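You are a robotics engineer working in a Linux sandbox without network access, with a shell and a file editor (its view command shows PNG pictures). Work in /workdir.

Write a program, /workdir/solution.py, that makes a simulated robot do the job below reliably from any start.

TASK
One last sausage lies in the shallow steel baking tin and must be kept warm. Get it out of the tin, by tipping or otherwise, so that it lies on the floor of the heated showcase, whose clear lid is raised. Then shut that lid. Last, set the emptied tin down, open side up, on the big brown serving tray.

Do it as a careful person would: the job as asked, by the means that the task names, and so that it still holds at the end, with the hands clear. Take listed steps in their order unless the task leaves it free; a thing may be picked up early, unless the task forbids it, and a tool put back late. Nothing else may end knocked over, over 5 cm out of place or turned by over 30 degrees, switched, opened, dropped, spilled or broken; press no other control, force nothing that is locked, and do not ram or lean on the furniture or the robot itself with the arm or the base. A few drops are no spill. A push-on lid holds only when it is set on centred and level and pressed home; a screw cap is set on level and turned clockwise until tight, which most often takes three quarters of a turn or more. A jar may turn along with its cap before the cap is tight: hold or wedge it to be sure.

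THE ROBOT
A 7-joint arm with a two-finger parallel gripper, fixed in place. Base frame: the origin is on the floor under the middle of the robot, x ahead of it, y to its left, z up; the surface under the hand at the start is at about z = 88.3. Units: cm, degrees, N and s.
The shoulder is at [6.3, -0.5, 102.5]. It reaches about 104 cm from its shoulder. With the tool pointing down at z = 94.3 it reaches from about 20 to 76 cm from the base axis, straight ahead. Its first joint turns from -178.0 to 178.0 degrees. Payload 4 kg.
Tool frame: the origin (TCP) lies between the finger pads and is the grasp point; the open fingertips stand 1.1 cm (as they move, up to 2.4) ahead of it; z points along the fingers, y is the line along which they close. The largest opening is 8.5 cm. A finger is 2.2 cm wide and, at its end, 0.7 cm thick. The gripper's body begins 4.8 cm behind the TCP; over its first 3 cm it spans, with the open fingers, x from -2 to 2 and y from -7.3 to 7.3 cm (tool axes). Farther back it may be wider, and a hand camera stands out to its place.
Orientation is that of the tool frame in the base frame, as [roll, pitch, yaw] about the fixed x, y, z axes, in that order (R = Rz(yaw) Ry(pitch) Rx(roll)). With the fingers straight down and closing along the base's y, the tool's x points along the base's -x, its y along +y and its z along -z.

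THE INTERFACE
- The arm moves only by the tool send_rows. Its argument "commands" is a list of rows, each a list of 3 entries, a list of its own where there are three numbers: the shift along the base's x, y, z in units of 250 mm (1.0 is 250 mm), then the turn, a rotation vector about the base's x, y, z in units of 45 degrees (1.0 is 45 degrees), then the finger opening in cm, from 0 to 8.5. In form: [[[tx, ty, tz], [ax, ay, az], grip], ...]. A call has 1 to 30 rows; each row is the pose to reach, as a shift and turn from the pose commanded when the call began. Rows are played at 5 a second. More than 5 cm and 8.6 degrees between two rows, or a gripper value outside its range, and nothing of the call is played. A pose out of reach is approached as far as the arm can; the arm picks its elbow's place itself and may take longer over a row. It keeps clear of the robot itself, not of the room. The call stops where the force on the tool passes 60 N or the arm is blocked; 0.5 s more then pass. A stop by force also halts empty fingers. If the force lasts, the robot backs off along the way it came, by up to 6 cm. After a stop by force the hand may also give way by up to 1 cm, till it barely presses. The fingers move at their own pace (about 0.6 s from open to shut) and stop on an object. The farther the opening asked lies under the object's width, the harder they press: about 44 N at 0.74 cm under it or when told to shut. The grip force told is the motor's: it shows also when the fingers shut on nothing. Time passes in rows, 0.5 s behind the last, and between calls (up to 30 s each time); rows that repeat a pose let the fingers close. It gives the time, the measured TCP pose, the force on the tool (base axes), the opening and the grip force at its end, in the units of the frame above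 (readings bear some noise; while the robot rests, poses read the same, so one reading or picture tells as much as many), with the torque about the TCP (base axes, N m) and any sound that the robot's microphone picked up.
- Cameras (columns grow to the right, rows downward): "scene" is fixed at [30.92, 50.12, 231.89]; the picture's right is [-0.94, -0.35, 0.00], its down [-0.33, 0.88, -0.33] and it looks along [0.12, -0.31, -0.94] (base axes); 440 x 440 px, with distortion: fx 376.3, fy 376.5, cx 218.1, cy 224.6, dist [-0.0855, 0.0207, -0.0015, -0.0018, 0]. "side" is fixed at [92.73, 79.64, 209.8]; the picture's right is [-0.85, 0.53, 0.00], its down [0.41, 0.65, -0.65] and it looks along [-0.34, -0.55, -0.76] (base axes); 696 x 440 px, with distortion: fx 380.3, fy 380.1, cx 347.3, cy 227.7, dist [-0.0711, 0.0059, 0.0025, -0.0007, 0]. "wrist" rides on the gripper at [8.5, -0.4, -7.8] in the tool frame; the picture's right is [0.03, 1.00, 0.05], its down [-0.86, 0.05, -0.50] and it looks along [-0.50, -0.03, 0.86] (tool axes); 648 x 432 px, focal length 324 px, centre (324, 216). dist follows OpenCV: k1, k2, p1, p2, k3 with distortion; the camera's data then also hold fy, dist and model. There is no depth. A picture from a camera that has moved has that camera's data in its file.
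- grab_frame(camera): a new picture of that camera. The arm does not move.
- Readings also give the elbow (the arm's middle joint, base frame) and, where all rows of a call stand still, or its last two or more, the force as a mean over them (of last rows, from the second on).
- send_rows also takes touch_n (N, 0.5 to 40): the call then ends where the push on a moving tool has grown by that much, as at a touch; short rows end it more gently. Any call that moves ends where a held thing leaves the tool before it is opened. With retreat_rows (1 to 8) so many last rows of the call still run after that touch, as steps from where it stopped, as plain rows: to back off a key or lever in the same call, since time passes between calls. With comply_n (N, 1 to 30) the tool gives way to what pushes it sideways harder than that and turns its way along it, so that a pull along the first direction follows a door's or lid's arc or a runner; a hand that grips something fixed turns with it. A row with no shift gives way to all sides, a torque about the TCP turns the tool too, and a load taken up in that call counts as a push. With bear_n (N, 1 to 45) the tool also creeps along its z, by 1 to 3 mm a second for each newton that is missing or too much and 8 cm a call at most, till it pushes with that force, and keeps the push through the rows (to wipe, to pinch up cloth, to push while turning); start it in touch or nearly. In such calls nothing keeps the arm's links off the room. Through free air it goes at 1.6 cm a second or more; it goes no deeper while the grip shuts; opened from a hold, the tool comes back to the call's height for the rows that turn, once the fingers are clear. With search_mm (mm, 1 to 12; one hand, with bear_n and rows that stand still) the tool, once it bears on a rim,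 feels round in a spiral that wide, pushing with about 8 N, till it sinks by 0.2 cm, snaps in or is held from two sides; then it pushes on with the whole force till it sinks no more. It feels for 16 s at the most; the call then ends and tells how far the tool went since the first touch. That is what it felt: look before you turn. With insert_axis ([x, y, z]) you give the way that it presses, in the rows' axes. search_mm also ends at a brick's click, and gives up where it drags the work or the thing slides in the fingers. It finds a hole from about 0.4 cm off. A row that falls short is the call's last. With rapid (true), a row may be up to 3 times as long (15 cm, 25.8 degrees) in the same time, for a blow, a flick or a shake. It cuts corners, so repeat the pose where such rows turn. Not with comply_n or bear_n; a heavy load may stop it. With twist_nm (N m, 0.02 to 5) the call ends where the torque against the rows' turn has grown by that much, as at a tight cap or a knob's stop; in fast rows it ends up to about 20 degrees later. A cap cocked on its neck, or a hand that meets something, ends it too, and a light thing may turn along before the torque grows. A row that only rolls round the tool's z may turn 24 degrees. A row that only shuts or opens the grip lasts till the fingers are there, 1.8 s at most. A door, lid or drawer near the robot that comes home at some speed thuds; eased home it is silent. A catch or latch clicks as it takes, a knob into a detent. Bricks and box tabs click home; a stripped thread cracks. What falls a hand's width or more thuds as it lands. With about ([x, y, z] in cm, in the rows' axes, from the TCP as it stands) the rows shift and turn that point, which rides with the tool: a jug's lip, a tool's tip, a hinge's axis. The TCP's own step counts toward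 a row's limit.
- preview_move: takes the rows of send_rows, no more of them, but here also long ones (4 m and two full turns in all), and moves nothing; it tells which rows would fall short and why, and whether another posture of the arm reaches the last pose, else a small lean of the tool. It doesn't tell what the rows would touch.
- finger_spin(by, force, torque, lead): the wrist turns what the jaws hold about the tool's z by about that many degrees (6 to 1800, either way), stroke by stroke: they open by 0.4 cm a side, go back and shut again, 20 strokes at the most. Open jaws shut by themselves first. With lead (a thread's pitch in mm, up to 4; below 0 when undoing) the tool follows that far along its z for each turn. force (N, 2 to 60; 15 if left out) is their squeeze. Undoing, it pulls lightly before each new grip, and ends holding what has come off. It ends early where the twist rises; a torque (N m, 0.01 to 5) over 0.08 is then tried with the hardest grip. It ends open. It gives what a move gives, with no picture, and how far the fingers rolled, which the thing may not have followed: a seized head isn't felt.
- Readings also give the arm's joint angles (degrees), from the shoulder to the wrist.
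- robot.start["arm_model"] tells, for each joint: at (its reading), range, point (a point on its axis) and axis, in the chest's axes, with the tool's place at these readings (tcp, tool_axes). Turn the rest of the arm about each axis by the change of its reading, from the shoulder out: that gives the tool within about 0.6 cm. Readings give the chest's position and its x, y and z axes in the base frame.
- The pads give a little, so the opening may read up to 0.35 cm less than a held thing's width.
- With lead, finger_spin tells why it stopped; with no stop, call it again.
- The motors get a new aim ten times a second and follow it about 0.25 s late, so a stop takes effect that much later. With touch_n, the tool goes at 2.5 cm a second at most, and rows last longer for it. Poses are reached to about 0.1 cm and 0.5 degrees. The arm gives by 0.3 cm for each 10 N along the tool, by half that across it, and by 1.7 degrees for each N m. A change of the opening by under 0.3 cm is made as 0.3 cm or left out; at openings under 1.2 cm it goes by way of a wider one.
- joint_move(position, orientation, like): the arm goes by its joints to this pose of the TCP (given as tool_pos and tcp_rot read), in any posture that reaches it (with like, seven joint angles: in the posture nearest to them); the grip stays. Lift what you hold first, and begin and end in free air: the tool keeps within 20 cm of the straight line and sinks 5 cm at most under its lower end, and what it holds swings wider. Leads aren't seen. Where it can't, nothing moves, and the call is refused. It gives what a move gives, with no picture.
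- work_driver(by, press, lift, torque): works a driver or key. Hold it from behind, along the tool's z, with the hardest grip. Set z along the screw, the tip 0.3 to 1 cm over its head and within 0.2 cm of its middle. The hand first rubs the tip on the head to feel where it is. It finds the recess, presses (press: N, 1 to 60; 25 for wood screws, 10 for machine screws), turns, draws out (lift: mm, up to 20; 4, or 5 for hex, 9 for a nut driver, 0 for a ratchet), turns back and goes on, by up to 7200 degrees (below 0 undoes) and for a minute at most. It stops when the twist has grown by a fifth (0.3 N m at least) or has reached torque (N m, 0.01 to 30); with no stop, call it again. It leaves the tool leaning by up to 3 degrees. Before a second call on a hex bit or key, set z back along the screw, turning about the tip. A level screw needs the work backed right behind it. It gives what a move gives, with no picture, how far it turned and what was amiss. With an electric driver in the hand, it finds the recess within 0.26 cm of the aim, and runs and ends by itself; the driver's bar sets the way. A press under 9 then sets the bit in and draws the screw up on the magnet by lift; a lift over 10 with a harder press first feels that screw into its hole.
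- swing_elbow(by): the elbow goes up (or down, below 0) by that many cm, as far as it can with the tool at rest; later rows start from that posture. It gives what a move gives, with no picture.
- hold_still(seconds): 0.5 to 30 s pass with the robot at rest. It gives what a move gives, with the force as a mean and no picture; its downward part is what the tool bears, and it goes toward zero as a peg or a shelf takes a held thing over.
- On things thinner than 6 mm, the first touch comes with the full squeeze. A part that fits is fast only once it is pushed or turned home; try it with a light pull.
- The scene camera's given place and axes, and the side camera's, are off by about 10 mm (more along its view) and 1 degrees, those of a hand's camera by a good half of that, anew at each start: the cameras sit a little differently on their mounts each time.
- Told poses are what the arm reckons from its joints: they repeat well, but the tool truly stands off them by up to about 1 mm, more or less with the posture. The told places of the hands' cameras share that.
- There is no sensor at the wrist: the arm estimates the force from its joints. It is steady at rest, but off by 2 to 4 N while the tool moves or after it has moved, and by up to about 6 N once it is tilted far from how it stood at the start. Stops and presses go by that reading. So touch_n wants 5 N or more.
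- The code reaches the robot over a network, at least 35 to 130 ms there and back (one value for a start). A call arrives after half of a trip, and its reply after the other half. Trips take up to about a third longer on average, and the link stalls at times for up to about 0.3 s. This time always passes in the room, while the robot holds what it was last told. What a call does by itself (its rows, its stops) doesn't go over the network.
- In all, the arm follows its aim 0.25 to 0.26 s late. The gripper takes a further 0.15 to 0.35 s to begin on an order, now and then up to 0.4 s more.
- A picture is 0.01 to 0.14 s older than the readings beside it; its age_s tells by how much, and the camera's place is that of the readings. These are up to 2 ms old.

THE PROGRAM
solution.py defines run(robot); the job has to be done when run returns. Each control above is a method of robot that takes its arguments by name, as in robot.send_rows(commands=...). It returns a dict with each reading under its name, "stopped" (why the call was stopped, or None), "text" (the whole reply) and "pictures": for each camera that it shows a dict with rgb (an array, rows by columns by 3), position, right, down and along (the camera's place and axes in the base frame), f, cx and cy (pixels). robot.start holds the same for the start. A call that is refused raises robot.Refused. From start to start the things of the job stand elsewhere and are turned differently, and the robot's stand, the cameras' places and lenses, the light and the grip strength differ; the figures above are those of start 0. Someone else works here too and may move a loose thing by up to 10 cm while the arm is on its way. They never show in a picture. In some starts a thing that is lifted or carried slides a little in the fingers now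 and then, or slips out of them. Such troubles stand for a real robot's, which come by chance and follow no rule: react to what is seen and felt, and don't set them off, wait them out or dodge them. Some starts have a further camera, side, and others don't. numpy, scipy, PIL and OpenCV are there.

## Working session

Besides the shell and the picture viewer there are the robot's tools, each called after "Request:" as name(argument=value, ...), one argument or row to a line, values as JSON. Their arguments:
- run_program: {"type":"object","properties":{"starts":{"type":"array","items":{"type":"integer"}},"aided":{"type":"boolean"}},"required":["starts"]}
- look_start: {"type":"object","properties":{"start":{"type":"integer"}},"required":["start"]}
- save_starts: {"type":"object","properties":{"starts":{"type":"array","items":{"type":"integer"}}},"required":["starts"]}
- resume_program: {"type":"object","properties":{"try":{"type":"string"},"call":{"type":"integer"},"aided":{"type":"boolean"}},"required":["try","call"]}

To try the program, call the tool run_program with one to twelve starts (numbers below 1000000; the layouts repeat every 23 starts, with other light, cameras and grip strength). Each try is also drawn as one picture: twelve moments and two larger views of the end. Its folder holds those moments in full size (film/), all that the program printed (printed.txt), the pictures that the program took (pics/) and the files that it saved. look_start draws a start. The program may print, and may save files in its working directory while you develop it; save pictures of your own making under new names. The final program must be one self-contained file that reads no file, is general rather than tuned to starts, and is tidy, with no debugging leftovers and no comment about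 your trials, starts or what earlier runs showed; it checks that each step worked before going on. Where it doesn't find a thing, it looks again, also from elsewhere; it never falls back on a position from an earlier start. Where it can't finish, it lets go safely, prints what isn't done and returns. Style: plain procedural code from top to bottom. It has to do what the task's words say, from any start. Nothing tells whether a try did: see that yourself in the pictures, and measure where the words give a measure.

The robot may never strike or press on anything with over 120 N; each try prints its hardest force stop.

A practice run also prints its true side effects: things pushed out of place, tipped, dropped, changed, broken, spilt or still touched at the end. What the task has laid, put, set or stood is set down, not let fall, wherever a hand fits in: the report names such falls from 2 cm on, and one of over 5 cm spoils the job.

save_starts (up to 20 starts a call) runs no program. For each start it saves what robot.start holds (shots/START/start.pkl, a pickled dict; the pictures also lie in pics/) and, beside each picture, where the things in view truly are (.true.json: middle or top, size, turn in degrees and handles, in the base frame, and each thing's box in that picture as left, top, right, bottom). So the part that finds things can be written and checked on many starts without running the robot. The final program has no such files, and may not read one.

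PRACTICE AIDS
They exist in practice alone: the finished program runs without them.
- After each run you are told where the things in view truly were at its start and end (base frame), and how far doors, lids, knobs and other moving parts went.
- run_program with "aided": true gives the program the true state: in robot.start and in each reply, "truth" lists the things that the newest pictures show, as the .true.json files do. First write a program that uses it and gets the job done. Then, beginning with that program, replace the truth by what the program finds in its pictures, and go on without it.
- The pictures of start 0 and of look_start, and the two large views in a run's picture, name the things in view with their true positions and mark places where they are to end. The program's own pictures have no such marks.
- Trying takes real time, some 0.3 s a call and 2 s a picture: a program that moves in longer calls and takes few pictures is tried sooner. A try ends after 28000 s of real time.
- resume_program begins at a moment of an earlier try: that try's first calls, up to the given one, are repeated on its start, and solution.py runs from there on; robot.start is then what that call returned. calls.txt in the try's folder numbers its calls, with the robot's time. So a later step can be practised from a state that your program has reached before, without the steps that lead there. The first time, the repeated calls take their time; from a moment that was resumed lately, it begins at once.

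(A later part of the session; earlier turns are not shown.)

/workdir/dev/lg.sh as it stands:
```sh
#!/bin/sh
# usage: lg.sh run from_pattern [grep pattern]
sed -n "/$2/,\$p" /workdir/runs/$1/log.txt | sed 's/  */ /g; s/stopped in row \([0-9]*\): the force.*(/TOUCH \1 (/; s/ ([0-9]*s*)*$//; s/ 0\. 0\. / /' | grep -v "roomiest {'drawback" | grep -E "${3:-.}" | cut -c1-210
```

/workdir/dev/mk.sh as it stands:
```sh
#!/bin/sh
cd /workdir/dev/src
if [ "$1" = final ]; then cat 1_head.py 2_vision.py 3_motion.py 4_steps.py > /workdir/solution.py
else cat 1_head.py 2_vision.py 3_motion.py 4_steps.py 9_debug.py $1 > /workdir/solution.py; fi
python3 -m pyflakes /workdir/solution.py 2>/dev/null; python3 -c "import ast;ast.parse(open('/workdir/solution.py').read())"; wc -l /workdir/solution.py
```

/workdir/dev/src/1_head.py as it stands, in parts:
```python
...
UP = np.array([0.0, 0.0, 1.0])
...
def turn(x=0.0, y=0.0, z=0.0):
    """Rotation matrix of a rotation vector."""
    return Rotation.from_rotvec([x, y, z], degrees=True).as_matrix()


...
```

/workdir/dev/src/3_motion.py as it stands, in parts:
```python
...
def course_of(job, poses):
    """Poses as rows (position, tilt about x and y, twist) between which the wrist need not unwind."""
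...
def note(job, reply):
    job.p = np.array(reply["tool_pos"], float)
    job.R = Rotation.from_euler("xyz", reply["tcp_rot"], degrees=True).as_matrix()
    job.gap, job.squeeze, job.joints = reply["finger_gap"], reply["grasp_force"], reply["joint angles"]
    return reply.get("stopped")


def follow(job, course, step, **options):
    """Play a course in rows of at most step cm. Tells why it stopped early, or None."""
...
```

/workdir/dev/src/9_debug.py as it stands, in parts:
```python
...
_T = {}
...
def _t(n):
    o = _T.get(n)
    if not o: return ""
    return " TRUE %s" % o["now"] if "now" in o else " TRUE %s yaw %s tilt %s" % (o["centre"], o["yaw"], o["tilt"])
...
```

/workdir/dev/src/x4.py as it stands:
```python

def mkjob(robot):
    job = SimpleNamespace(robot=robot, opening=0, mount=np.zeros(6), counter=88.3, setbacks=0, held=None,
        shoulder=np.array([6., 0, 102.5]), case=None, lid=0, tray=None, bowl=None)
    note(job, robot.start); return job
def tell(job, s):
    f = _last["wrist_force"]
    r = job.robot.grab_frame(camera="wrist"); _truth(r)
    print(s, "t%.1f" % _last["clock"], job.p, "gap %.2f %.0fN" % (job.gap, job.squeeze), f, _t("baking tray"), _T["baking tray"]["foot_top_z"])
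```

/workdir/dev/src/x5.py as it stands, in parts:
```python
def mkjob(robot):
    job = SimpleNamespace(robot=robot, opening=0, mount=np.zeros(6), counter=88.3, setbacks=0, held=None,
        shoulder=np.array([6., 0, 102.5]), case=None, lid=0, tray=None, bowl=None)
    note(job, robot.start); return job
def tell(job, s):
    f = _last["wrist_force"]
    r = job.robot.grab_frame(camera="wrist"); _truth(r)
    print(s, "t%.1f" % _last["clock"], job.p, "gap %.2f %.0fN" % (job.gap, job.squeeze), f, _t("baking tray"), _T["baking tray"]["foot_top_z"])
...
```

```bash
cd /workdir/dev; grep -E " (22[7-9]|23[0-9]|24[0-5])\." ../runs/020_start74/calls.txt;  ./lg.sh 020_start74 "^t229" "follow|set_f|SOUND" | head -5; cat src/x4.py > src/x5.py; cat >> src/x5.py <<'EOF'
def run(robot):
    job = mkjob(robot); tell(job, "start"); print(_t("serving tray"))
    for k in range(4):
        note(job, robot.hold_still(seconds=1)); tell(job, "still")
EOF
./mk.sh x5.py
```

```text
98 228.9 s send_rows
99 231.0 s send_rows
100 237.6 s send_rows
101 238.8 s send_rows
102 242.3 s send_rows
103 245.0 s send_rows
t229 set_fingers 0.00 p [30.67 -6.81 90.85] gap 0.53 31.9N F [-0.7, -0.2, 3.7] q [ -2 -2 3 141 18 31 -98]
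t231 follow -> [ 31.4 -6.7 101.7 -10.3 5.3 -86.7] | p [ 31.41 -6.68 101.56] gap 0.37 30.5N F [-0.1, -0.9, -2.5] q [ 0 0 3 114 11 72 -87] |
t239 follow -> [ 71.1 9.4 102.4 -9.4 -6.7 -24. ] | p [ 71.06 9.36 102.42] gap 0.47 30.9N F [0.1, -0.8, -2.7] q [ 8 50 -20 36 27 92 -43] |
t242 follow -> [ 82. 21.3 92.7 13.8 -17.5 -26.2] | p [81.95 21.37 92.68] gap 0.37 30.2N F [-0.6, 0.0, -1.5] q [ 6 63 -27 30 16 68 -44] |
t245 follow {'touch_n': 8} -> [ 82. 21.4 89.9 14. -17.3 -26.3] | p [81.98 21.28 91.3 ] gap 0.37 30.5N F [-0.7, 1.2, -0.2] q [ 4 64 -29 34 18 65 -45] | TOUCH 11
1357 /workdir/solution.py
```

Request:
resume_program(
  try="020_start74",
  call=101,
  aided=true,
)

```text
start 74: the program ran to its end; ended at 245 s after 9 calls; force stops 0; side effects: baking tray tipped; spare tray was pushed out of place; baking tray is still touched; picture: runs/027_start74/film.png
truly, at the start (base frame, cm): sausage middle [38.1, -7.2, 89.4], turned -88.0 degrees; heated showcase floor top [69.7, -35.1, 96.5], turned -88.0 degrees; showcase lid middle [66.1, -35.2, 144.8], turned to 61.3 degrees (shut 0.0, open 72.0); baking tray middle [38.1, -7.0, 88.7], turned -88.0 degrees; serving tray middle [85.6, 28.5, 89.0], turned -25.0 degrees; cereal bowl middle [30.9, 22.8, 90.6], turned -51.0 degrees; breakfast plate middle [34.9, 6.5, 77.5], turned -101.0 degrees; breakfast plate middle [34.9, 6.5, 76.6], turned -22.0 degrees; breakfast plate middle [34.9, 6.4, 75.7], turned -161.0 degrees; breakfast plate middle [34.9, 6.5, 74.8], turned -15.0 degrees; breakfast plate middle [34.9, 6.4, 73.9], turned -39.0 degrees
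truly, at the end (base frame, cm): sausage middle [65.4, -25.2, 97.4], turned -85.0 degrees; heated showcase floor top [69.7, -35.1, 96.5], turned -88.0 degrees; showcase lid middle [63.5, -35.3, 125.7], turned to -0.0 degrees (shut 0.0, open 72.0); baking tray middle [73.6, 13.6, 94.5], turned -27.0 degrees; serving tray middle [91.7, 30.0, 89.0], turned -25.0 degrees; breakfast plate middle [34.9, 6.5, 77.5], turned -101.0 degrees; cereal bowl middle [30.9, 22.8, 90.6], turned -51.0 degrees; breakfast plate middle [34.9, 6.5, 76.6], turned -22.0 degrees
truly, parts that move: showcase lid turns from 0 (shut) to 72 (open) degrees: 61.3 at the start, -0 to 61.3 on the way, -0 at the end; showcase heat dial turns from 0 (shut) to 180 (open) degrees: 0 at the start, 0 to 0 on the way, 0 at the end
start t238.8 [ 71.05   9.38 102.43] gap 0.47 32N [0.1, -0.8, -2.7]  TRUE [73.6, 13.6, 94.5] yaw -27.0 tilt 45 [88.3, 100.7]
 TRUE [91.7, 30.0, 89.0] yaw -25.0 tilt 0
still t240.4 [ 71.05   9.38 102.45] gap 0.47 31N [0.2, -0.8, -2.6]  TRUE [73.6, 13.6, 94.5] yaw -27.0 tilt 45 [88.3, 100.7]
still t242.1 [ 71.05   9.38 102.45] gap 0.47 32N [0.2, -0.8, -2.7]  TRUE [73.6, 13.6, 94.5] yaw -27.0 tilt 45 [88.3, 100.7]
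still t243.7 [ 71.05   9.38 102.45] gap 0.47 32N [0.2, -0.8, -2.6]  TRUE [73.6, 13.6, 94.5] yaw -27.0 tilt 45 [88.3, 100.7]
still t245.4 [ 71.04   9.38 102.45] gap 0.47 32N [0.2, -0.9, -2.7]  TRUE [73.6, 13.6, 94.5] yaw -27.0 tilt 45 [88.3, 100.7]
```

Request:
resume_program(
  try="020_start74",
  call=99,
  aided=true,
)

```text
start 74: the program ran to its end; ended at 238 s after 9 calls; force stops 0; side effects: baking tray is still touched; picture: runs/028_start74/film.png
truly, at the start (base frame, cm): sausage middle [38.1, -7.2, 89.4], turned -88.0 degrees; heated showcase floor top [69.7, -35.1, 96.5], turned -88.0 degrees; showcase lid middle [66.1, -35.2, 144.8], turned to 61.3 degrees (shut 0.0, open 72.0); baking tray middle [38.1, -7.0, 88.7], turned -88.0 degrees; serving tray middle [85.6, 28.5, 89.0], turned -25.0 degrees; cereal bowl middle [30.9, 22.8, 90.6], turned -51.0 degrees; breakfast plate middle [34.9, 6.5, 77.5], turned -101.0 degrees; breakfast plate middle [34.9, 6.5, 76.6], turned -22.0 degrees; breakfast plate middle [34.9, 6.4, 75.7], turned -161.0 degrees; breakfast plate middle [34.9, 6.5, 74.8], turned -15.0 degrees; breakfast plate middle [34.9, 6.4, 73.9], turned -39.0 degrees
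truly, at the end (base frame, cm): sausage middle [65.4, -25.2, 97.4], turned -85.0 degrees; heated showcase floor top [69.7, -35.1, 96.5], turned -88.0 degrees; showcase lid middle [63.5, -35.3, 125.7], turned to -0.0 degrees (shut 0.0, open 72.0); baking tray middle [37.6, -6.8, 95.4], turned -87.0 degrees; serving tray middle [85.6, 28.5, 89.0], turned -25.0 degrees; breakfast plate middle [34.9, 6.5, 77.5], turned -101.0 degrees; breakfast plate middle [34.9, 6.5, 76.6], turned -22.0 degrees; breakfast plate middle [34.9, -21.0, 76.6], turned -138.0 degrees; breakfast plate middle [34.9, 6.4, 75.7], turned -161.0 degrees; breakfast plate middle [34.9, -21.0, 75.7], turned 58.0 degrees; breakfast plate middle [34.9, 6.5, 74.8], turned -15.0 degrees; breakfast plate middle [34.9, -20.9, 74.8], turned -48.0 degrees; breakfast plate middle [34.9, 6.4, 73.9], turned -39.0 degrees; breakfast plate middle [34.9, -21.0, 73.9], turned 126.0 degrees; cereal bowl middle [30.9, 22.8, 90.6], turned -51.0 degrees; bread plate middle [30.1, 29.9, 77.1], turned -100.0 degrees
truly, parts that move: showcase lid turns from 0 (shut) to 72 (open) degrees: 61.3 at the start, -0 to 61.3 on the way, -0 at the end; showcase heat dial turns from 0 (shut) to 180 (open) degrees: 0 at the start, 0 to 0 on the way, 0 at the end
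start t231.0 [ 31.41  -6.68 101.54] gap 0.37 31N [-0.1, -0.9, -2.5]  TRUE [37.6, -6.7, 95.4] yaw -87.0 tilt 32 [90.5, 100.2]
 TRUE [85.6, 28.5, 89.0] yaw -25.0 tilt 0
still t232.7 [ 31.38  -6.7  101.5 ] gap 0.37 30N [-0.7, 0.1, -1.8]  TRUE [37.6, -6.7, 95.4] yaw -87.0 tilt 31 [90.5, 100.2]
still t234.4 [ 31.38  -6.7  101.5 ] gap 0.37 30N [-0.6, 0.1, -1.8]  TRUE [37.6, -6.7, 95.4] yaw -87.0 tilt 31 [90.5, 100.2]
still t236.0 [ 31.38  -6.7  101.5 ] gap 0.37 30N [-0.6, 0.1, -1.8]  TRUE [37.6, -6.8, 95.4] yaw -87.0 tilt 31 [90.5, 100.2]
still t237.7 [ 31.38  -6.7  101.5 ] gap 0.40 31N [-0.7, 0.2, -1.8]  TRUE [37.6, -6.8, 95.4] yaw -87.0 tilt 31 [90.5, 100.2]
```

```bash
cd /workdir/dev; cat src/x4.py > src/x5.py; cat >> src/x5.py <<'EOF'
def run(robot):
    job = mkjob(robot); tell(job, "start")
    t = _T["baking tray"]; c = np.array(t["centre"]); inward = turn(z=t["yaw"] + 90)[:, 0]
    inward *= np.sign(inward @ (c - job.p)); pivot = c + 7.55 * t["size"][0] / 30.7 * inward - 0.6 * UP; axis = np.cross(UP, inward)
    p0, R0 = job.p, job.R; lean = 10 if job.gap > .5 else 0
    def at(a, d, h=1.5, yaw=0):
        R = turn(z=yaw) @ turn(*a * axis)
        return pivot + R @ (p0 - pivot) + h * UP - inward * d, turn(z=yaw) @ turn(*max(0, a - lean) * axis) @ R0
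    def do(*poses, step=1.5):
        s = follow(job, course_of(job, [(job.p, job.R), *poses]), step)
        return "ok" if not s else "STOP %s %s" % (s[11:30], job.p)
    def own(s):
        tell(job, s); print("     in tool", (_T["baking tray"]["centre"] - job.p) @ job.R)
    own(do(at(0, 2.5), *[at(b, 2.5) for b in np.linspace(0, 56, 5)], at(56, 2.5, 6)))
    for a in (56, 56, 56, 50, 50, 44, 44, 38, 38, 32, 26):
        r = do(at(a, 2.5, 6), at(a, -3, 6, -15), at(a, 2.5, 6), at(a, -3, 6, 15), at(a, 2.5, 6), step=2)
        note(job, robot.hold_still(seconds=5)); own("%d %s" % (a, r))
        if job.gap < .1: break
EOF
./mk.sh x5.py; grep "set_fingers 0.00" ../runs/020_start72/log.txt ../runs/020_start66/log.txt | cut -c1-60; grep -E " (25[0-9]|26[0-9])\." ../runs/020_start72/calls.txt | tr '\n' ' '; grep -E " (22[0-9]|23[0-3])\." ../runs/020_start66/calls.txt | tr '\n' ' '
```

```text
1371 /workdir/solution.py
../runs/020_start72/log.txt:t143 set_fingers 0.00 p [ 38.16 
../runs/020_start72/log.txt:t201 set_fingers 0.00 p [29.13 -
../runs/020_start72/log.txt:t267 set_fingers 0.00 p [44.56 -
../runs/020_start72/log.txt:t330 set_fingers 0.00 p [28.76 -
../runs/020_start72/log.txt:t390 set_fingers 0.00 p [27.86 -
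../runs/020_start72/log.txt:t456 set_fingers 0.00 p [32.45 -
../runs/020_start72/log.txt:t525 set_fingers 0.00 p [ 28.93 
../runs/020_start72/log.txt:t590 set_fingers 0.00 p [44.55 -
../runs/020_start66/log.txt:t147 set_fingers 0.00 p [  7.62 
../runs/020_start66/log.txt:t187 set_fingers 0.00 p [ 26.79 
../runs/020_start66/log.txt:t229 set_fingers 0.00 p [ 27.16 
../runs/020_start66/log.txt:t278 set_fingers 0.00 p [ 24.59 
../runs/020_start66/log.txt:t326 set_fingers 0.00 p [ 41.01 
94 257.0 s send_rows 95 257.1 s grab_frame 96 261.5 s send_rows 97 263.7 s send_rows 98 265.0 s send_rows 99 267.2 s send_rows 92 223.4 s send_rows 93 225.6 s send_rows 94 226.8 s send_rows 95 229.0 s send_rows 96 232.0 s send_rows 97 233.3 s send_rows 
```

Request:
resume_program(
  try="020_start72",
  call=77,
  aided=true,
)

```text
start 72: the program ran to its end; ended at 238 s after 15 calls; force stops 0; side effects: baking tray was dropped, not set down; baking tray was let fall 9 cm into its place; picture: runs/029_start72/film.png
truly, at the start (base frame, cm): sausage middle [37.5, -1.9, 89.7], turned -91.0 degrees; heated showcase floor top [74.1, -24.4, 96.8], turned -91.0 degrees; showcase lid middle [72.9, -24.4, 147.6], turned to 71.9 degrees (shut 0.0, open 72.0); baking tray middle [37.5, -1.7, 89.0], turned -91.0 degrees; serving tray middle [76.0, 33.3, 89.3], turned -86.0 degrees; cereal bowl middle [38.9, 25.5, 90.9], turned -41.0 degrees; showcase heat dial middle [51.5, -45.9, 93.3], turned to 0.0 degrees (shut 0.0, open 180.0)
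truly, at the end (base frame, cm): sausage middle [68.4, -14.3, 97.8], turned -90.0 degrees; heated showcase floor top [74.1, -24.4, 96.8], turned -91.0 degrees; showcase lid middle [67.8, -24.3, 126.0], turned to -0.0 degrees (shut 0.0, open 72.0); baking tray middle [31.4, -1.0, 88.9], turned -88.0 degrees; serving tray middle [76.0, 33.3, 89.3], turned -86.0 degrees; cereal bowl middle [38.9, 25.5, 90.9], turned -41.0 degrees
truly, parts that move: showcase lid turns from 0 (shut) to 72 (open) degrees: 71.9 at the start, -0 to 71.9 on the way, -0 at the end; showcase heat dial turns from 0 (shut) to 180 (open) degrees: 0 at the start, 0 to 0 on the way, 0 at the end
start t200.6 [29.11 -2.69 91.04] gap 0.59 24N [2.0, -1.0, 3.0]  TRUE [37.8, -1.7, 89.0] yaw -91.0 tilt 1 [88.1, 89.9]
ok t204.8 [ 36.11  -2.79 109.69] gap 0.43 22N [1.5, 0.9, -1.8]  TRUE [37.4, -1.8, 99.9] yaw -87.0 tilt 68 [90.9, 108.8]
     in tool [-1.55  6.73  7.12]
56 STOP l short [ 38.64  -3.59 109.68] t213.1 [ 38.63  -3.55 109.74] gap 0.43 21N [1.3, -0.1, -0.8]  TRUE [39.7, -2.6, 99.8] yaw -80.0 tilt 69 [90.5, 109.2]
     in tool [-1.81  6.63  7.32]
56 STOP l short [ 38.82  -3.74 109.77] t221.4 [ 38.81  -3.72 109.79] gap 0.43 21N [2.6, -0.2, -3.4]  TRUE [39.9, -2.8, 99.8] yaw -79.0 tilt 69 [90.2, 109.4]
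     in tool [-1.78  6.64  7.39]
56 STOP l short [ 38.8   -3.68 109.65] t229.9 [ 38.79  -3.66 109.67] gap 0.43 21N [2.1, 0.5, -1.9]  TRUE [39.6, -2.8, 99.6] yaw -78.0 tilt 70 [89.9, 109.3]
     in tool [-1.95  6.47  7.56]
50 STOP row 7: the held thi [ 38.77  -1.12 108.93] t237.4 [ 38.77  -1.12 108.93] gap 0.00 19N [2.5, 0.5, 1.7]  TRUE [31.4, -1.0, 88.9] yaw -88.0 tilt 0 [88.1, 89.6]
     in tool [-8.59  3.45 19.23]
```

```bash
cd /workdir/dev; wc -l src/*; cat src/1_head.py src/3_motion.py
```

```text
  205 src/1_head.py
  231 src/2_vision.py
  238 src/3_motion.py
  605 src/4_steps.py
   65 src/9_debug.py
   23 src/x1.py
   30 src/x2.py
   16 src/x3.py
    9 src/x4.py
   27 src/x5.py
 1449 total
"""Lay the sausage in the heated showcase, shut the lid and set the tin on the serving tray.

Lengths are in cm, angles in degrees. A "pose" is a pair (position, rotation matrix). A "fit" is
the vector [x, y, z, roll, pitch, yaw, scale] that puts the outline of a thing where it is seen.
The showcase's own frame lies on its floor, x towards its back wall and y to the left.
"""
from contextlib import suppress
from itertools import product
from types import SimpleNamespace

import cv2
import numpy as np
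from scipy.ndimage import gaussian_filter1d, grey_erosion, map_coordinates
from scipy.optimize import least_squares
from scipy.spatial.transform import Rotation

UP = np.array([0.0, 0.0, 1.0])
RANDOM = np.random.default_rng(1)

UPPER_ARM, FOREARM, WRIST_TO_TCP = 42.1, 31.4, 31.0
WRIST_NEAREST, WRIST_FARTHEST = 25.8, 72.4          # from the shoulder
JOINTS_EASY = np.array([110, 70, 75, 144, 105, 116, 165])
JOINTS_MOST = np.array([150, 85, 135, 145.5, 150, 117.5, 177])
CAMERA_PLACE, CAMERA_ALONG = np.array([8.5, 0, -7.8]), np.array([-0.5, 0, 0.866])  # in tool axes
MAST, MAST_RADIUS = np.array([-4.5, 17.5]), 4.5      # on the robot's stand
CARRY_HEIGHT = 4.5                                  # of the tin's lowest edge

COUNTER_ABOUT = 88.3                                # where the search for its height begins
FLOOR_HEIGHT = 8.5                                  # the showcase's floor over the counter
HINGE = np.array([11.2, 0.0, 36.4])
HANDLE = np.array([-34.23, 0.0, -19.45])            # from the hinge, with the lid shut
LID_RAISED = 25                                     # the least angle of a lid that stands open
LID_PROFILE = np.array([(0, 0), (-11, -1.8), (-21.3, -7), (-28.8, -14.6), (-32, -22.8)])
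CASE_BOXES = np.array([
    [(-21, -31, -8.5), (25, 31, 0)],                # base
    [(-24.5, -24, -5.5), (-21, -20, -1.5)],         # heat dial
    [(-21, -31, 0), (-19.6, 31, 12.6)],             # front glass
    [(-21, 29.5, 0), (-11, 31.6, 24)],              # side panes
    [(-11, 29.5, 0), (25, 31.6, 36.5)],
    [(-21, -31.6, 0), (-11, -29.5, 24)],
    [(-11, -31.6, 0), (25, -29.5, 36.5)],
    [(10.5, -31, 34.5), (25, 31, 37)],              # roof
    [(24, -31, 0), (25, 31, 36)]])                  # back wall

TIN_HALF, TIN_HEIGHT = np.array([8.05, 15.2]), 1.4  # at scale 1
TIN_WALL_LEAN = 20
TIN_LEVEL_GRIP = 31                                 # N on its wall that hold it out level
GRIPS = list(product((90, -90), range(-50, 51, 10)))  # roll and sway of the hand on that wall
TRAY_HALF, TRAY_HEIGHT = np.array([14.8, 20.1]), 1.8
TRAY_FLOOR, TRAY_BORDER = 0.7, 2.2
BOWL_RADIUS, BOWL_HEIGHT = 6.6, 5.5


class Setback(Exception):
    """A step did not go as it should."""


# ---------------------------------------------------------------- geometry

def unit(v):
    return v / np.maximum(np.linalg.norm(v, axis=-1, keepdims=True), 1e-9)


def wrap(angle):
    return (angle + 180) % 360 - 180


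def turn(x=0.0, y=0.0, z=0.0):
    """Rotation matrix of a rotation vector."""
    return Rotation.from_rotvec([x, y, z], degrees=True).as_matrix()


def about_upright(angles):
    return Rotation.from_rotvec(np.outer(angles, UP), degrees=True)


def turn_between(first, second):
    return Rotation.from_matrix(second @ first.T).as_rotvec(degrees=True)


def hand(heading, lean, roll=0.0, sway=0.0):
    """Tool axes for fingers that lean from straight down towards heading and sway to its left.

    With no roll the camera is on the side of the heading and the fingers close across it.
    """
    return turn(z=heading) @ turn(y=-lean) @ turn(x=180 + sway) @ turn(z=roll)


def pose_of(fit):
    return fit[:3], Rotation.from_euler("xyz", fit[3:6], degrees=True).as_matrix()


def to_base(fit, points):
    p, R = pose_of(fit)
    return np.asarray(points, float) @ R.T + p


def to_own(fit, points):
    p, R = pose_of(fit)
    return (points - p) @ R


def bearing(job, point):
    """Direction of a point, or of many, as seen from the shoulder."""
    d = point - job.shoulder
    return np.degrees(np.arctan2(d[..., 1], d[..., 0]))


def around(job, direction, radius, height):
    """The point in that direction from the shoulder, so far out and so high over the counter."""
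    return turn(z=direction) @ [radius, 0, 0] + [*job.shoulder[:2], job.counter + height]


def in_case(job, point):
    """Whether a point is straight over the showcase's floor."""
    return bool((abs(to_own(job.case, point)[:2] - [2, 0]) < [22, 30]).all())


def surface_under(job, point):
    return np.array([*point[:2], job.case[2] if in_case(job, point) else job.counter])


def lid_fit(job, angle):
    return np.array([*to_base(job.case, HINGE), 0, angle, job.case[5], 1])


def fingertip(gap):
    """How far the fingertips stand ahead of the TCP."""
    return 2.4 - 1.3 * (gap / 8.5) ** 3


def finger_balls(gap):
    """Balls (x, y, z, radius) that fill both fingers, in tool axes."""
    y, z = gap / 2, fingertip(gap)
    one = np.array([(-0.6, y + 0.4, z - 0.5, 0.6), (0.6, y + 0.4, z - 0.5, 0.6),
                    (0, y + 0.6, z - 1.7, 1.2), (0, y + 0.9, z - 3.3, 1.5), (0, y + 1.4, z - 5.2, 2.0),
                    (0, 0.6 * y + 2.8, -5.8, 2.3), (0, 0.5 * y + 1, -5.8, 2.2)])
    return np.vstack([one, one * [1, -1, 1, 1]])


def hand_balls(gap):
    """Balls that fill the fingers, the wrist and the hand camera."""
    wrist = [(0, 0, z, 4.2) for z in (-9, -13, -17, -21, -25)] + [(0, 0, -WRIST_TO_TCP, 5.8)]
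    camera = [(8.2, 0, -9, 3.2), (5, -2.5, -17, 3.2), (5, 2.5, -17, 3.2)]
    return np.vstack([finger_balls(gap), wrist, camera])


# ---------------------------------------------------------------- outlines of the things

def edge(corners, sided=False, spacing=2.0, radius=0.0):
    """Rows (point, direction, radius, sided) along a line. A sided edge is brighter on its left."""
    corners = np.array(corners, float)
    rows = []
    for a, b in zip(corners, corners[1:]):
        count = max(1, round(np.linalg.norm(b - a) / spacing))
        rows += [[*(a + (b - a) * (k + 0.5) / count), *unit(b - a), radius, sided] for k in range(count)]
    return np.array(rows)


def dark_bar(ends, radius, spacing):
    return np.vstack([edge(ends, True, spacing, radius), edge(ends[::-1], True, spacing, radius)])


def rounded_rim(half, radius, height):
    """The corners of a rounded rectangle, clockwise as seen from above."""
    points = []
    for quarter, signs in enumerate([(1, 1), (-1, 1), (-1, -1), (1, -1)]):
        for angle in np.radians(90 * quarter + np.linspace(0, 90, 5)):
            points.append([*((half - radius) * signs + radius * np.array([np.cos(angle), np.sin(angle)])),
                           height])
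    return (points + points[:1])[::-1]


def front_panel(left, right, low, high):
    """The corners of a rectangle on the showcase's front, anticlockwise."""
    return [(-21, left, low), (-21, right, low), (-21, right, high), (-21, left, high), (-21, left, low)]


CASE_SHARP = np.vstack([
    edge(front_panel(31, -31, -7, 0), True, 2.5),
    edge(front_panel(-4.57, -11.43, -4.86, -2.14)[::-1], True, 1.4),            # clock display
    edge([(24, 31, 30), (24, 31, 0), (24, -31, 0), (24, -31, 30)], True, 3.5),  # back wall
    *[dark_bar([(-18, y, 13.7), (8, y, 32.3)], 0.86, 2.5) for y in (-30.7, 30.7)]])
CASE_WHOLE = np.vstack([
    CASE_SHARP,
    *[edge([(25, 31, z), (-21, 31, z)], spacing=4) for z in (-7, 0)],
    edge([(-20.5, 31, 12), (-20.5, -31, 12)], spacing=4),
    edge([(11, 31, 36), (25, 31, 36), (25, -31, 36), (11, -31, 36), (11, 31, 36)], spacing=5)])
LID = np.vstack([
    dark_bar([HANDLE + (0, -6.5, 0), HANDLE + (0, 6.5, 0)], 0.5, 1.0),
    *[dark_bar([HANDLE + (1.1, y, -0.45), HANDLE + (3, y, -1.2)], 0.5, 0.4) for y in (-8, 8)],
    *[edge([(x, y, z) for x, z in LID_PROFILE[1:]], spacing=2) for y in (-30, 30)]])
TIN = edge(rounded_rim(TIN_HALF, 2.6, TIN_HEIGHT), spacing=1.8)
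TIN_SEEN = np.vstack([TIN, TIN[abs(TIN[:, 1]) > 12.5]])                         # its ends count twice
TRAY = edge(rounded_rim(TRAY_HALF, 2.5, TRAY_HEIGHT), True)
BOWL = edge([(BOWL_RADIUS * np.cos(a), BOWL_RADIUS * np.sin(a), BOWL_HEIGHT)
             for a in np.linspace(0, 2 * np.pi, 33)])


def tin_balls(tin):
    """Balls along the rim of the tin with that fit, in the base frame."""
    rim = placed(TIN[::2], tin)[:, :3] - 0.7 * UP
    return np.column_stack([rim, np.full(len(rim), 0.8)])


# ---------------------------------------------------------------- planning

def course_of(job, poses):
    """Poses as rows (position, tilt about x and y, twist) between which the wrist need not unwind."""
    p = np.array([pose[0] for pose in poses])
    M = np.array([pose[1] for pose in poses]) * [1, -1, -1]
    twist = np.degrees(np.arctan2(M[:, 1, 0] - M[:, 0, 1], M[:, 0, 0] + M[:, 1, 1]))
    twist = bearing(job, p) + wrap(twist - bearing(job, p))
    tilt = Rotation.from_matrix(M) * about_upright(-twist)
    return np.column_stack([p, tilt.as_rotvec(degrees=True)[:, :2], twist])


def poses_of(course):
    tilt, twist = (Rotation.from_rotvec(course[:, 3:] * axes, degrees=True) for axes in (1 - UP, UP))
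    return course[:, :3], (tilt * twist).as_matrix() * [1, -1, -1]


def wrist_and_elbow(job, p, R):
    """Where the wrist and the raised elbow are for each pose, seen from the shoulder."""
    wrist = p - WRIST_TO_TCP * R[..., 2] - job.shoulder
    reach = np.linalg.norm(wrist, axis=1, keepdims=True)
    out = np.minimum((reach ** 2 + UPPER_ARM ** 2 - FOREARM ** 2) / (2 * reach), UPPER_ARM)
    up_and_back = UP - unit((p - job.shoulder) * (1 - UP))
    across = unit(np.cross(np.cross(wrist, up_and_back), wrist))
    return wrist, out * wrist / reach + np.sqrt(UPPER_ARM ** 2 - out ** 2) * across


def arm_slack(job, course):
    """For each row, about how many cm the arm keeps from its limits; below 0 it cannot get there."""
    p, R = poses_of(course)
    wrist, elbow = wrist_and_elbow(job, p, R)
    reach, forearm = np.linalg.norm(wrist, axis=1), unit(wrist - elbow)
    bend = np.degrees(np.arccos(np.clip((forearm * R[..., 2]).sum(1), -1, 1)))
    bend_axis = np.cross(forearm, R[..., 2]) + 0.3 * unit(np.cross(elbow, wrist))
    roll = np.degrees(np.arctan2((bend_axis * R[..., 0]).sum(1), -(bend_axis * R[..., 1]).sum(1)))
    roll = np.where((np.cross(forearm, R[..., 2]) * np.cross(elbow, wrist)).sum(1) > 0, abs(roll), 0)
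    twist = abs(course[:, 5] - bearing(job, p))
    return np.min([reach - WRIST_NEAREST, WRIST_FARTHEST - reach,
                   (113 - bend) / 3, (143 - roll) / 7, (155 - twist) / 5], axis=0)


def spaced(course, step):
    """Poses along a course, at most step cm apart."""
    lengths = np.linalg.norm(np.diff(course, axis=0).reshape(-1, 2, 3), axis=2) / [step, min(7, 3 * step)]
    along = np.r_[0, np.cumsum(lengths.max(1) + 1e-6)]
    marks = np.linspace(0, along[-1], int(along[-1]) + 2)[1:]
    return list(zip(*poses_of(np.column_stack([np.interp(marks, along, column) for column in course.T]))))


def joints_along(job, course):
    """The joint angles with which the arm would follow a course, as it always takes the least change."""
    points = np.vstack([job.arm["point"], job.arm["tcp"]]) + job.chest
    axes = unit(np.vstack([job.arm["axis"], job.arm["tool_axes"]]))
    changes = [np.subtract(job.joints, job.arm["at"])]
    for p, R in spaced(course, 1):
        for k, change in enumerate(changes[-1]):
            turned = turn(*change * axes[k]).T
            points[k:], axes[k:] = points[k] + (points[k:] - points[k]) @ turned, axes[k:] @ turned
        effects = np.hstack([np.radians(np.cross(axes[:7], points[7] - points[:7])), axes[:7]])
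        miss = np.r_[p - points[7], turn_between(axes[7:].T, R)]
        changes.append(effects @ np.linalg.solve(effects.T @ effects + 1e-4 * np.eye(6), miss))
    return job.arm["at"] + np.cumsum(changes, axis=0)


def strain(job, course):
    """How awkward a course from here is for the joints: 0 not at all, over 1 too much."""
    most = abs(joints_along(job, course)).max(0)
    return max(0, *(most - JOINTS_EASY) / (JOINTS_MOST - JOINTS_EASY))


def from_segment(points, a, b):
    share = np.clip((points - a) @ (b - a) / ((b - a) @ (b - a)), 0, 1)
    return np.linalg.norm(points - a - share[..., None] * (b - a), axis=-1)


def from_rectangle(points, half):
    """Distances from a rectangle round the origin, as seen from above; below 0 inside it."""
    beyond = abs(points[..., :2]) - half
    return np.linalg.norm(np.maximum(beyond, 0), axis=-1) + np.minimum(beyond.max(-1), 0)


def from_cylinder(points, middle, radius, top):
    outside = np.linalg.norm(points[..., :2] - middle[:2], axis=-1) - radius
    return np.maximum(outside, points[..., 2] - top)


def clearance(job, course, balls, lid=None):
    """For each row, how near the balls (in tool axes) and the forearm come to anything."""
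    p, R = poses_of(course)
    wrist, elbow = wrist_and_elbow(job, p, R)
    forearm = job.shoulder + np.linspace(wrist, elbow, 5, axis=1)[:, 1:]
    points = np.concatenate([balls[:, :3] @ R.transpose(0, 2, 1) + p[:, None], forearm], axis=1)
    own = to_own(job.case, points)
    gaps = [points[..., 2] - job.counter, from_cylinder(points, job.shoulder, 7, job.shoulder[2] + 6),
            from_cylinder(points, MAST, MAST_RADIUS, np.inf)]
    if job.bowl is not None:
        gaps.append(from_cylinder(points, job.bowl, BOWL_RADIUS, job.counter + BOWL_HEIGHT))
    for low, high in CASE_BOXES:
        beyond = own - np.clip(own, low, high)
        gaps.append(np.sqrt(np.einsum("ijk,ijk->ij", beyond, beyond)))
    angle = np.radians(np.reshape(job.lid if lid is None else lid, (-1, 1)))
    x, y, z = np.moveaxis(own - HINGE, -1, 0)
    section = np.stack([x * np.cos(angle) - z * np.sin(angle), x * np.sin(angle) + z * np.cos(angle)], -1)
    sheets = [(a, b, 30.5) for a, b in zip(LID_PROFILE, LID_PROFILE[1:])] + [(HANDLE[::2], LID_PROFILE[-1], 8.5)]
    gaps += [np.hypot(from_segment(section, a, b), np.maximum(abs(y) - half, 0)) - 0.5 for a, b, half in sheets]
    return (np.min(gaps, axis=0) - np.r_[balls[:, 3], 4.5, 4.5, 5, 6]).min(1)


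def shortfall(job, ends, rows, balls, gap, slack):
    """How much each row of a course lacks of that gap and slack. Less will do near its ends."""
    easing = (((rows[:, None] - ends) / [8, 8, 8, 40, 40, 40]) ** 2).sum(2) - 0.1
    rows, total = np.vstack([ends, rows]), 0
    for room, wanted in ((clearance(job, rows, balls), gap), (arm_slack(job, rows), slack)):
        total = total + np.maximum(0, np.minimum(wanted, (room[:2] + easing).min(1)) - room[2:])
    return total


def passable(job, course, balls):
    return shortfall(job, course[[0, -1]], course, balls, 2, 0.5).max() < 0.5


def free_way(job, goal, balls):
    """A course from here to the goal, bent so that the balls keep clear and the arm within its limits."""
    ends = course_of(job, [(job.p, job.R), goal])
    t = np.linspace(0, 1, 25)[:, None]
    line = ends[0] + t * (ends[1] - ends[0])
    bulges = np.array([4, 6, 4]) * t ** [1, 2, 3] * (1 - t) ** [3, 2, 1]
    freedom = np.array([1, 1, 1, 2, 2, 2])
    if shortfall(job, ends, line, balls, 3, 1).max() == 0:
        return line
    for spread in (10, 14, 20, 20):
        shapes = np.zeros((1, 3, 6))
        for _ in range(16):
            noise = spread * RANDOM.normal(size=(80, 3, 6)) * freedom
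            shapes = np.vstack([shapes, [shapes.mean(0)], shapes.mean(0) + noise])
            courses = line + bulges @ shapes
            lack = shortfall(job, ends, np.vstack(courses), balls, 3.5, 1.5).reshape(-1, len(t))
            cost = np.linalg.norm(np.diff(courses, axis=1) / freedom, axis=(1, 2)) + (lack ** 2).sum(1)
            shapes, spread = shapes[np.argsort(cost)[:10]], 0.85 * spread
        if passable(job, courses[cost.argmin()], balls):
            return courses[cost.argmin()]
    raise Setback("found no free way")


def cheapest_chain(costs, first, last):
    """Neighbouring cells of a block, from the first to the last, with the least sum of costs and steps."""
    steps = np.array(list(product((-1, 0, 1), repeat=3)))
    lengths = np.linalg.norm(steps, axis=1)
    costs = np.pad(costs[1:-1, 1:-1, 1:-1] + 0.01, 1, constant_values=np.inf)
    onward = np.full(costs.shape, np.inf)
    for _ in range(sum(costs.shape)):
        onward = costs + grey_erosion(onward, structure=-lengths.reshape(3, 3, 3))
        onward[tuple(last)] = 0
    chain = [first]
    while (chain[-1] != last).any():
        chain.append(chain[-1] + steps[np.argmin(onward[tuple((chain[-1] + steps).T)] + lengths)])
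    return np.array(chain)


def roomiest(job, options, balls, least, lid=None):
    """Of options, each with poses and a drawback, the best one whose poses all keep least cm clear."""
    rows = course_of(job, [pose for option in options for pose in option.poses])
    slack = np.minimum(arm_slack(job, rows), arm_slack(job, rows - [*UP, 0, 0, 0]))
    slack = slack.reshape(len(options), -1).min(1)
    in_reach = np.flatnonzero(slack > 0)
    if not len(in_reach):
        return None
    rows = np.vstack(rows.reshape(len(options), -1, 6)[in_reach])
    gaps = clearance(job, rows, balls, None if lid is None else np.tile(lid, len(in_reach)))
    possible = []
    for k, gap in zip(in_reach, gaps.reshape(len(in_reach), -1)):
        if gap.min() > least:
            cramped = np.maximum(0, least + 3 - gap).mean() + max(0, 1 - slack[k] / 3) ** 2
            options[k].drawback += 2 * cramped + 0.25 * job.setbacks * RANDOM.normal()
            possible.append(options[k])
    return min(possible, key=lambda option: option.drawback, default=None)


# ---------------------------------------------------------------- moving

def note(job, reply):
    job.p = np.array(reply["tool_pos"], float)
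    job.R = Rotation.from_euler("xyz", reply["tcp_rot"], degrees=True).as_matrix()
    job.gap, job.squeeze, job.joints = reply["finger_gap"], reply["grasp_force"], reply["joint angles"]
    return reply.get("stopped")


def follow(job, course, step, **options):
    """Play a course in rows of at most step cm. Tells why it stopped early, or None."""
    poses = spaced(course, step)
    for start in range(0, len(poses), 30):
        part = poses[start:start + 30]
        commands = [[((p - job.p) / 25).tolist(), (turn_between(job.R, R) / 45).tolist(), float(job.opening)]
                    for p, R in part]
        stopped = note(job, job.robot.send_rows(commands=commands, **options))
        misses = [max(np.linalg.norm(p - job.p), np.linalg.norm(turn_between(job.R, R)) / 4.5) for p, R in part]
        if job.held:
            job.held.trail += part[:np.argmin(misses) + 1]
        if stopped or misses[-1] > 0.9:
            return stopped or "the arm fell short"
    return None


def go(job, course, step):
    if stopped := follow(job, course, step):
        raise Setback(stopped)


def move(job, *poses, step=3.0):
    """Go straight through the poses."""
    go(job, course_of(job, [(job.p, job.R), *poses]), step)


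def travel(job, goal, load=np.zeros((0, 4)), step=4.0):
    """Go to the goal by a free way; load is what the hand holds, as balls."""
    balls = np.vstack([hand_balls(max(job.gap, job.opening)), load])
    go(job, free_way(job, goal, balls), step)


def feel(job, shift, force=6, step=0.3):
    """Shift the tool until it touches something. Tells whether it did."""
    course = course_of(job, [(job.p, job.R), (job.p + shift, job.R)])
    return bool(follow(job, course, step, touch_n=force))


def set_fingers(job, opening, rows=2):
    job.opening = opening
    note(job, job.robot.send_rows(commands=[[[0, 0, 0], [0, 0, 0], float(opening)]] * rows))


def raised(pose, height):
    return pose[0] + height * UP, pose[1]


def backed(pose, distance):
    return pose[0] - distance * pose[1][:, 2], pose[1]
```

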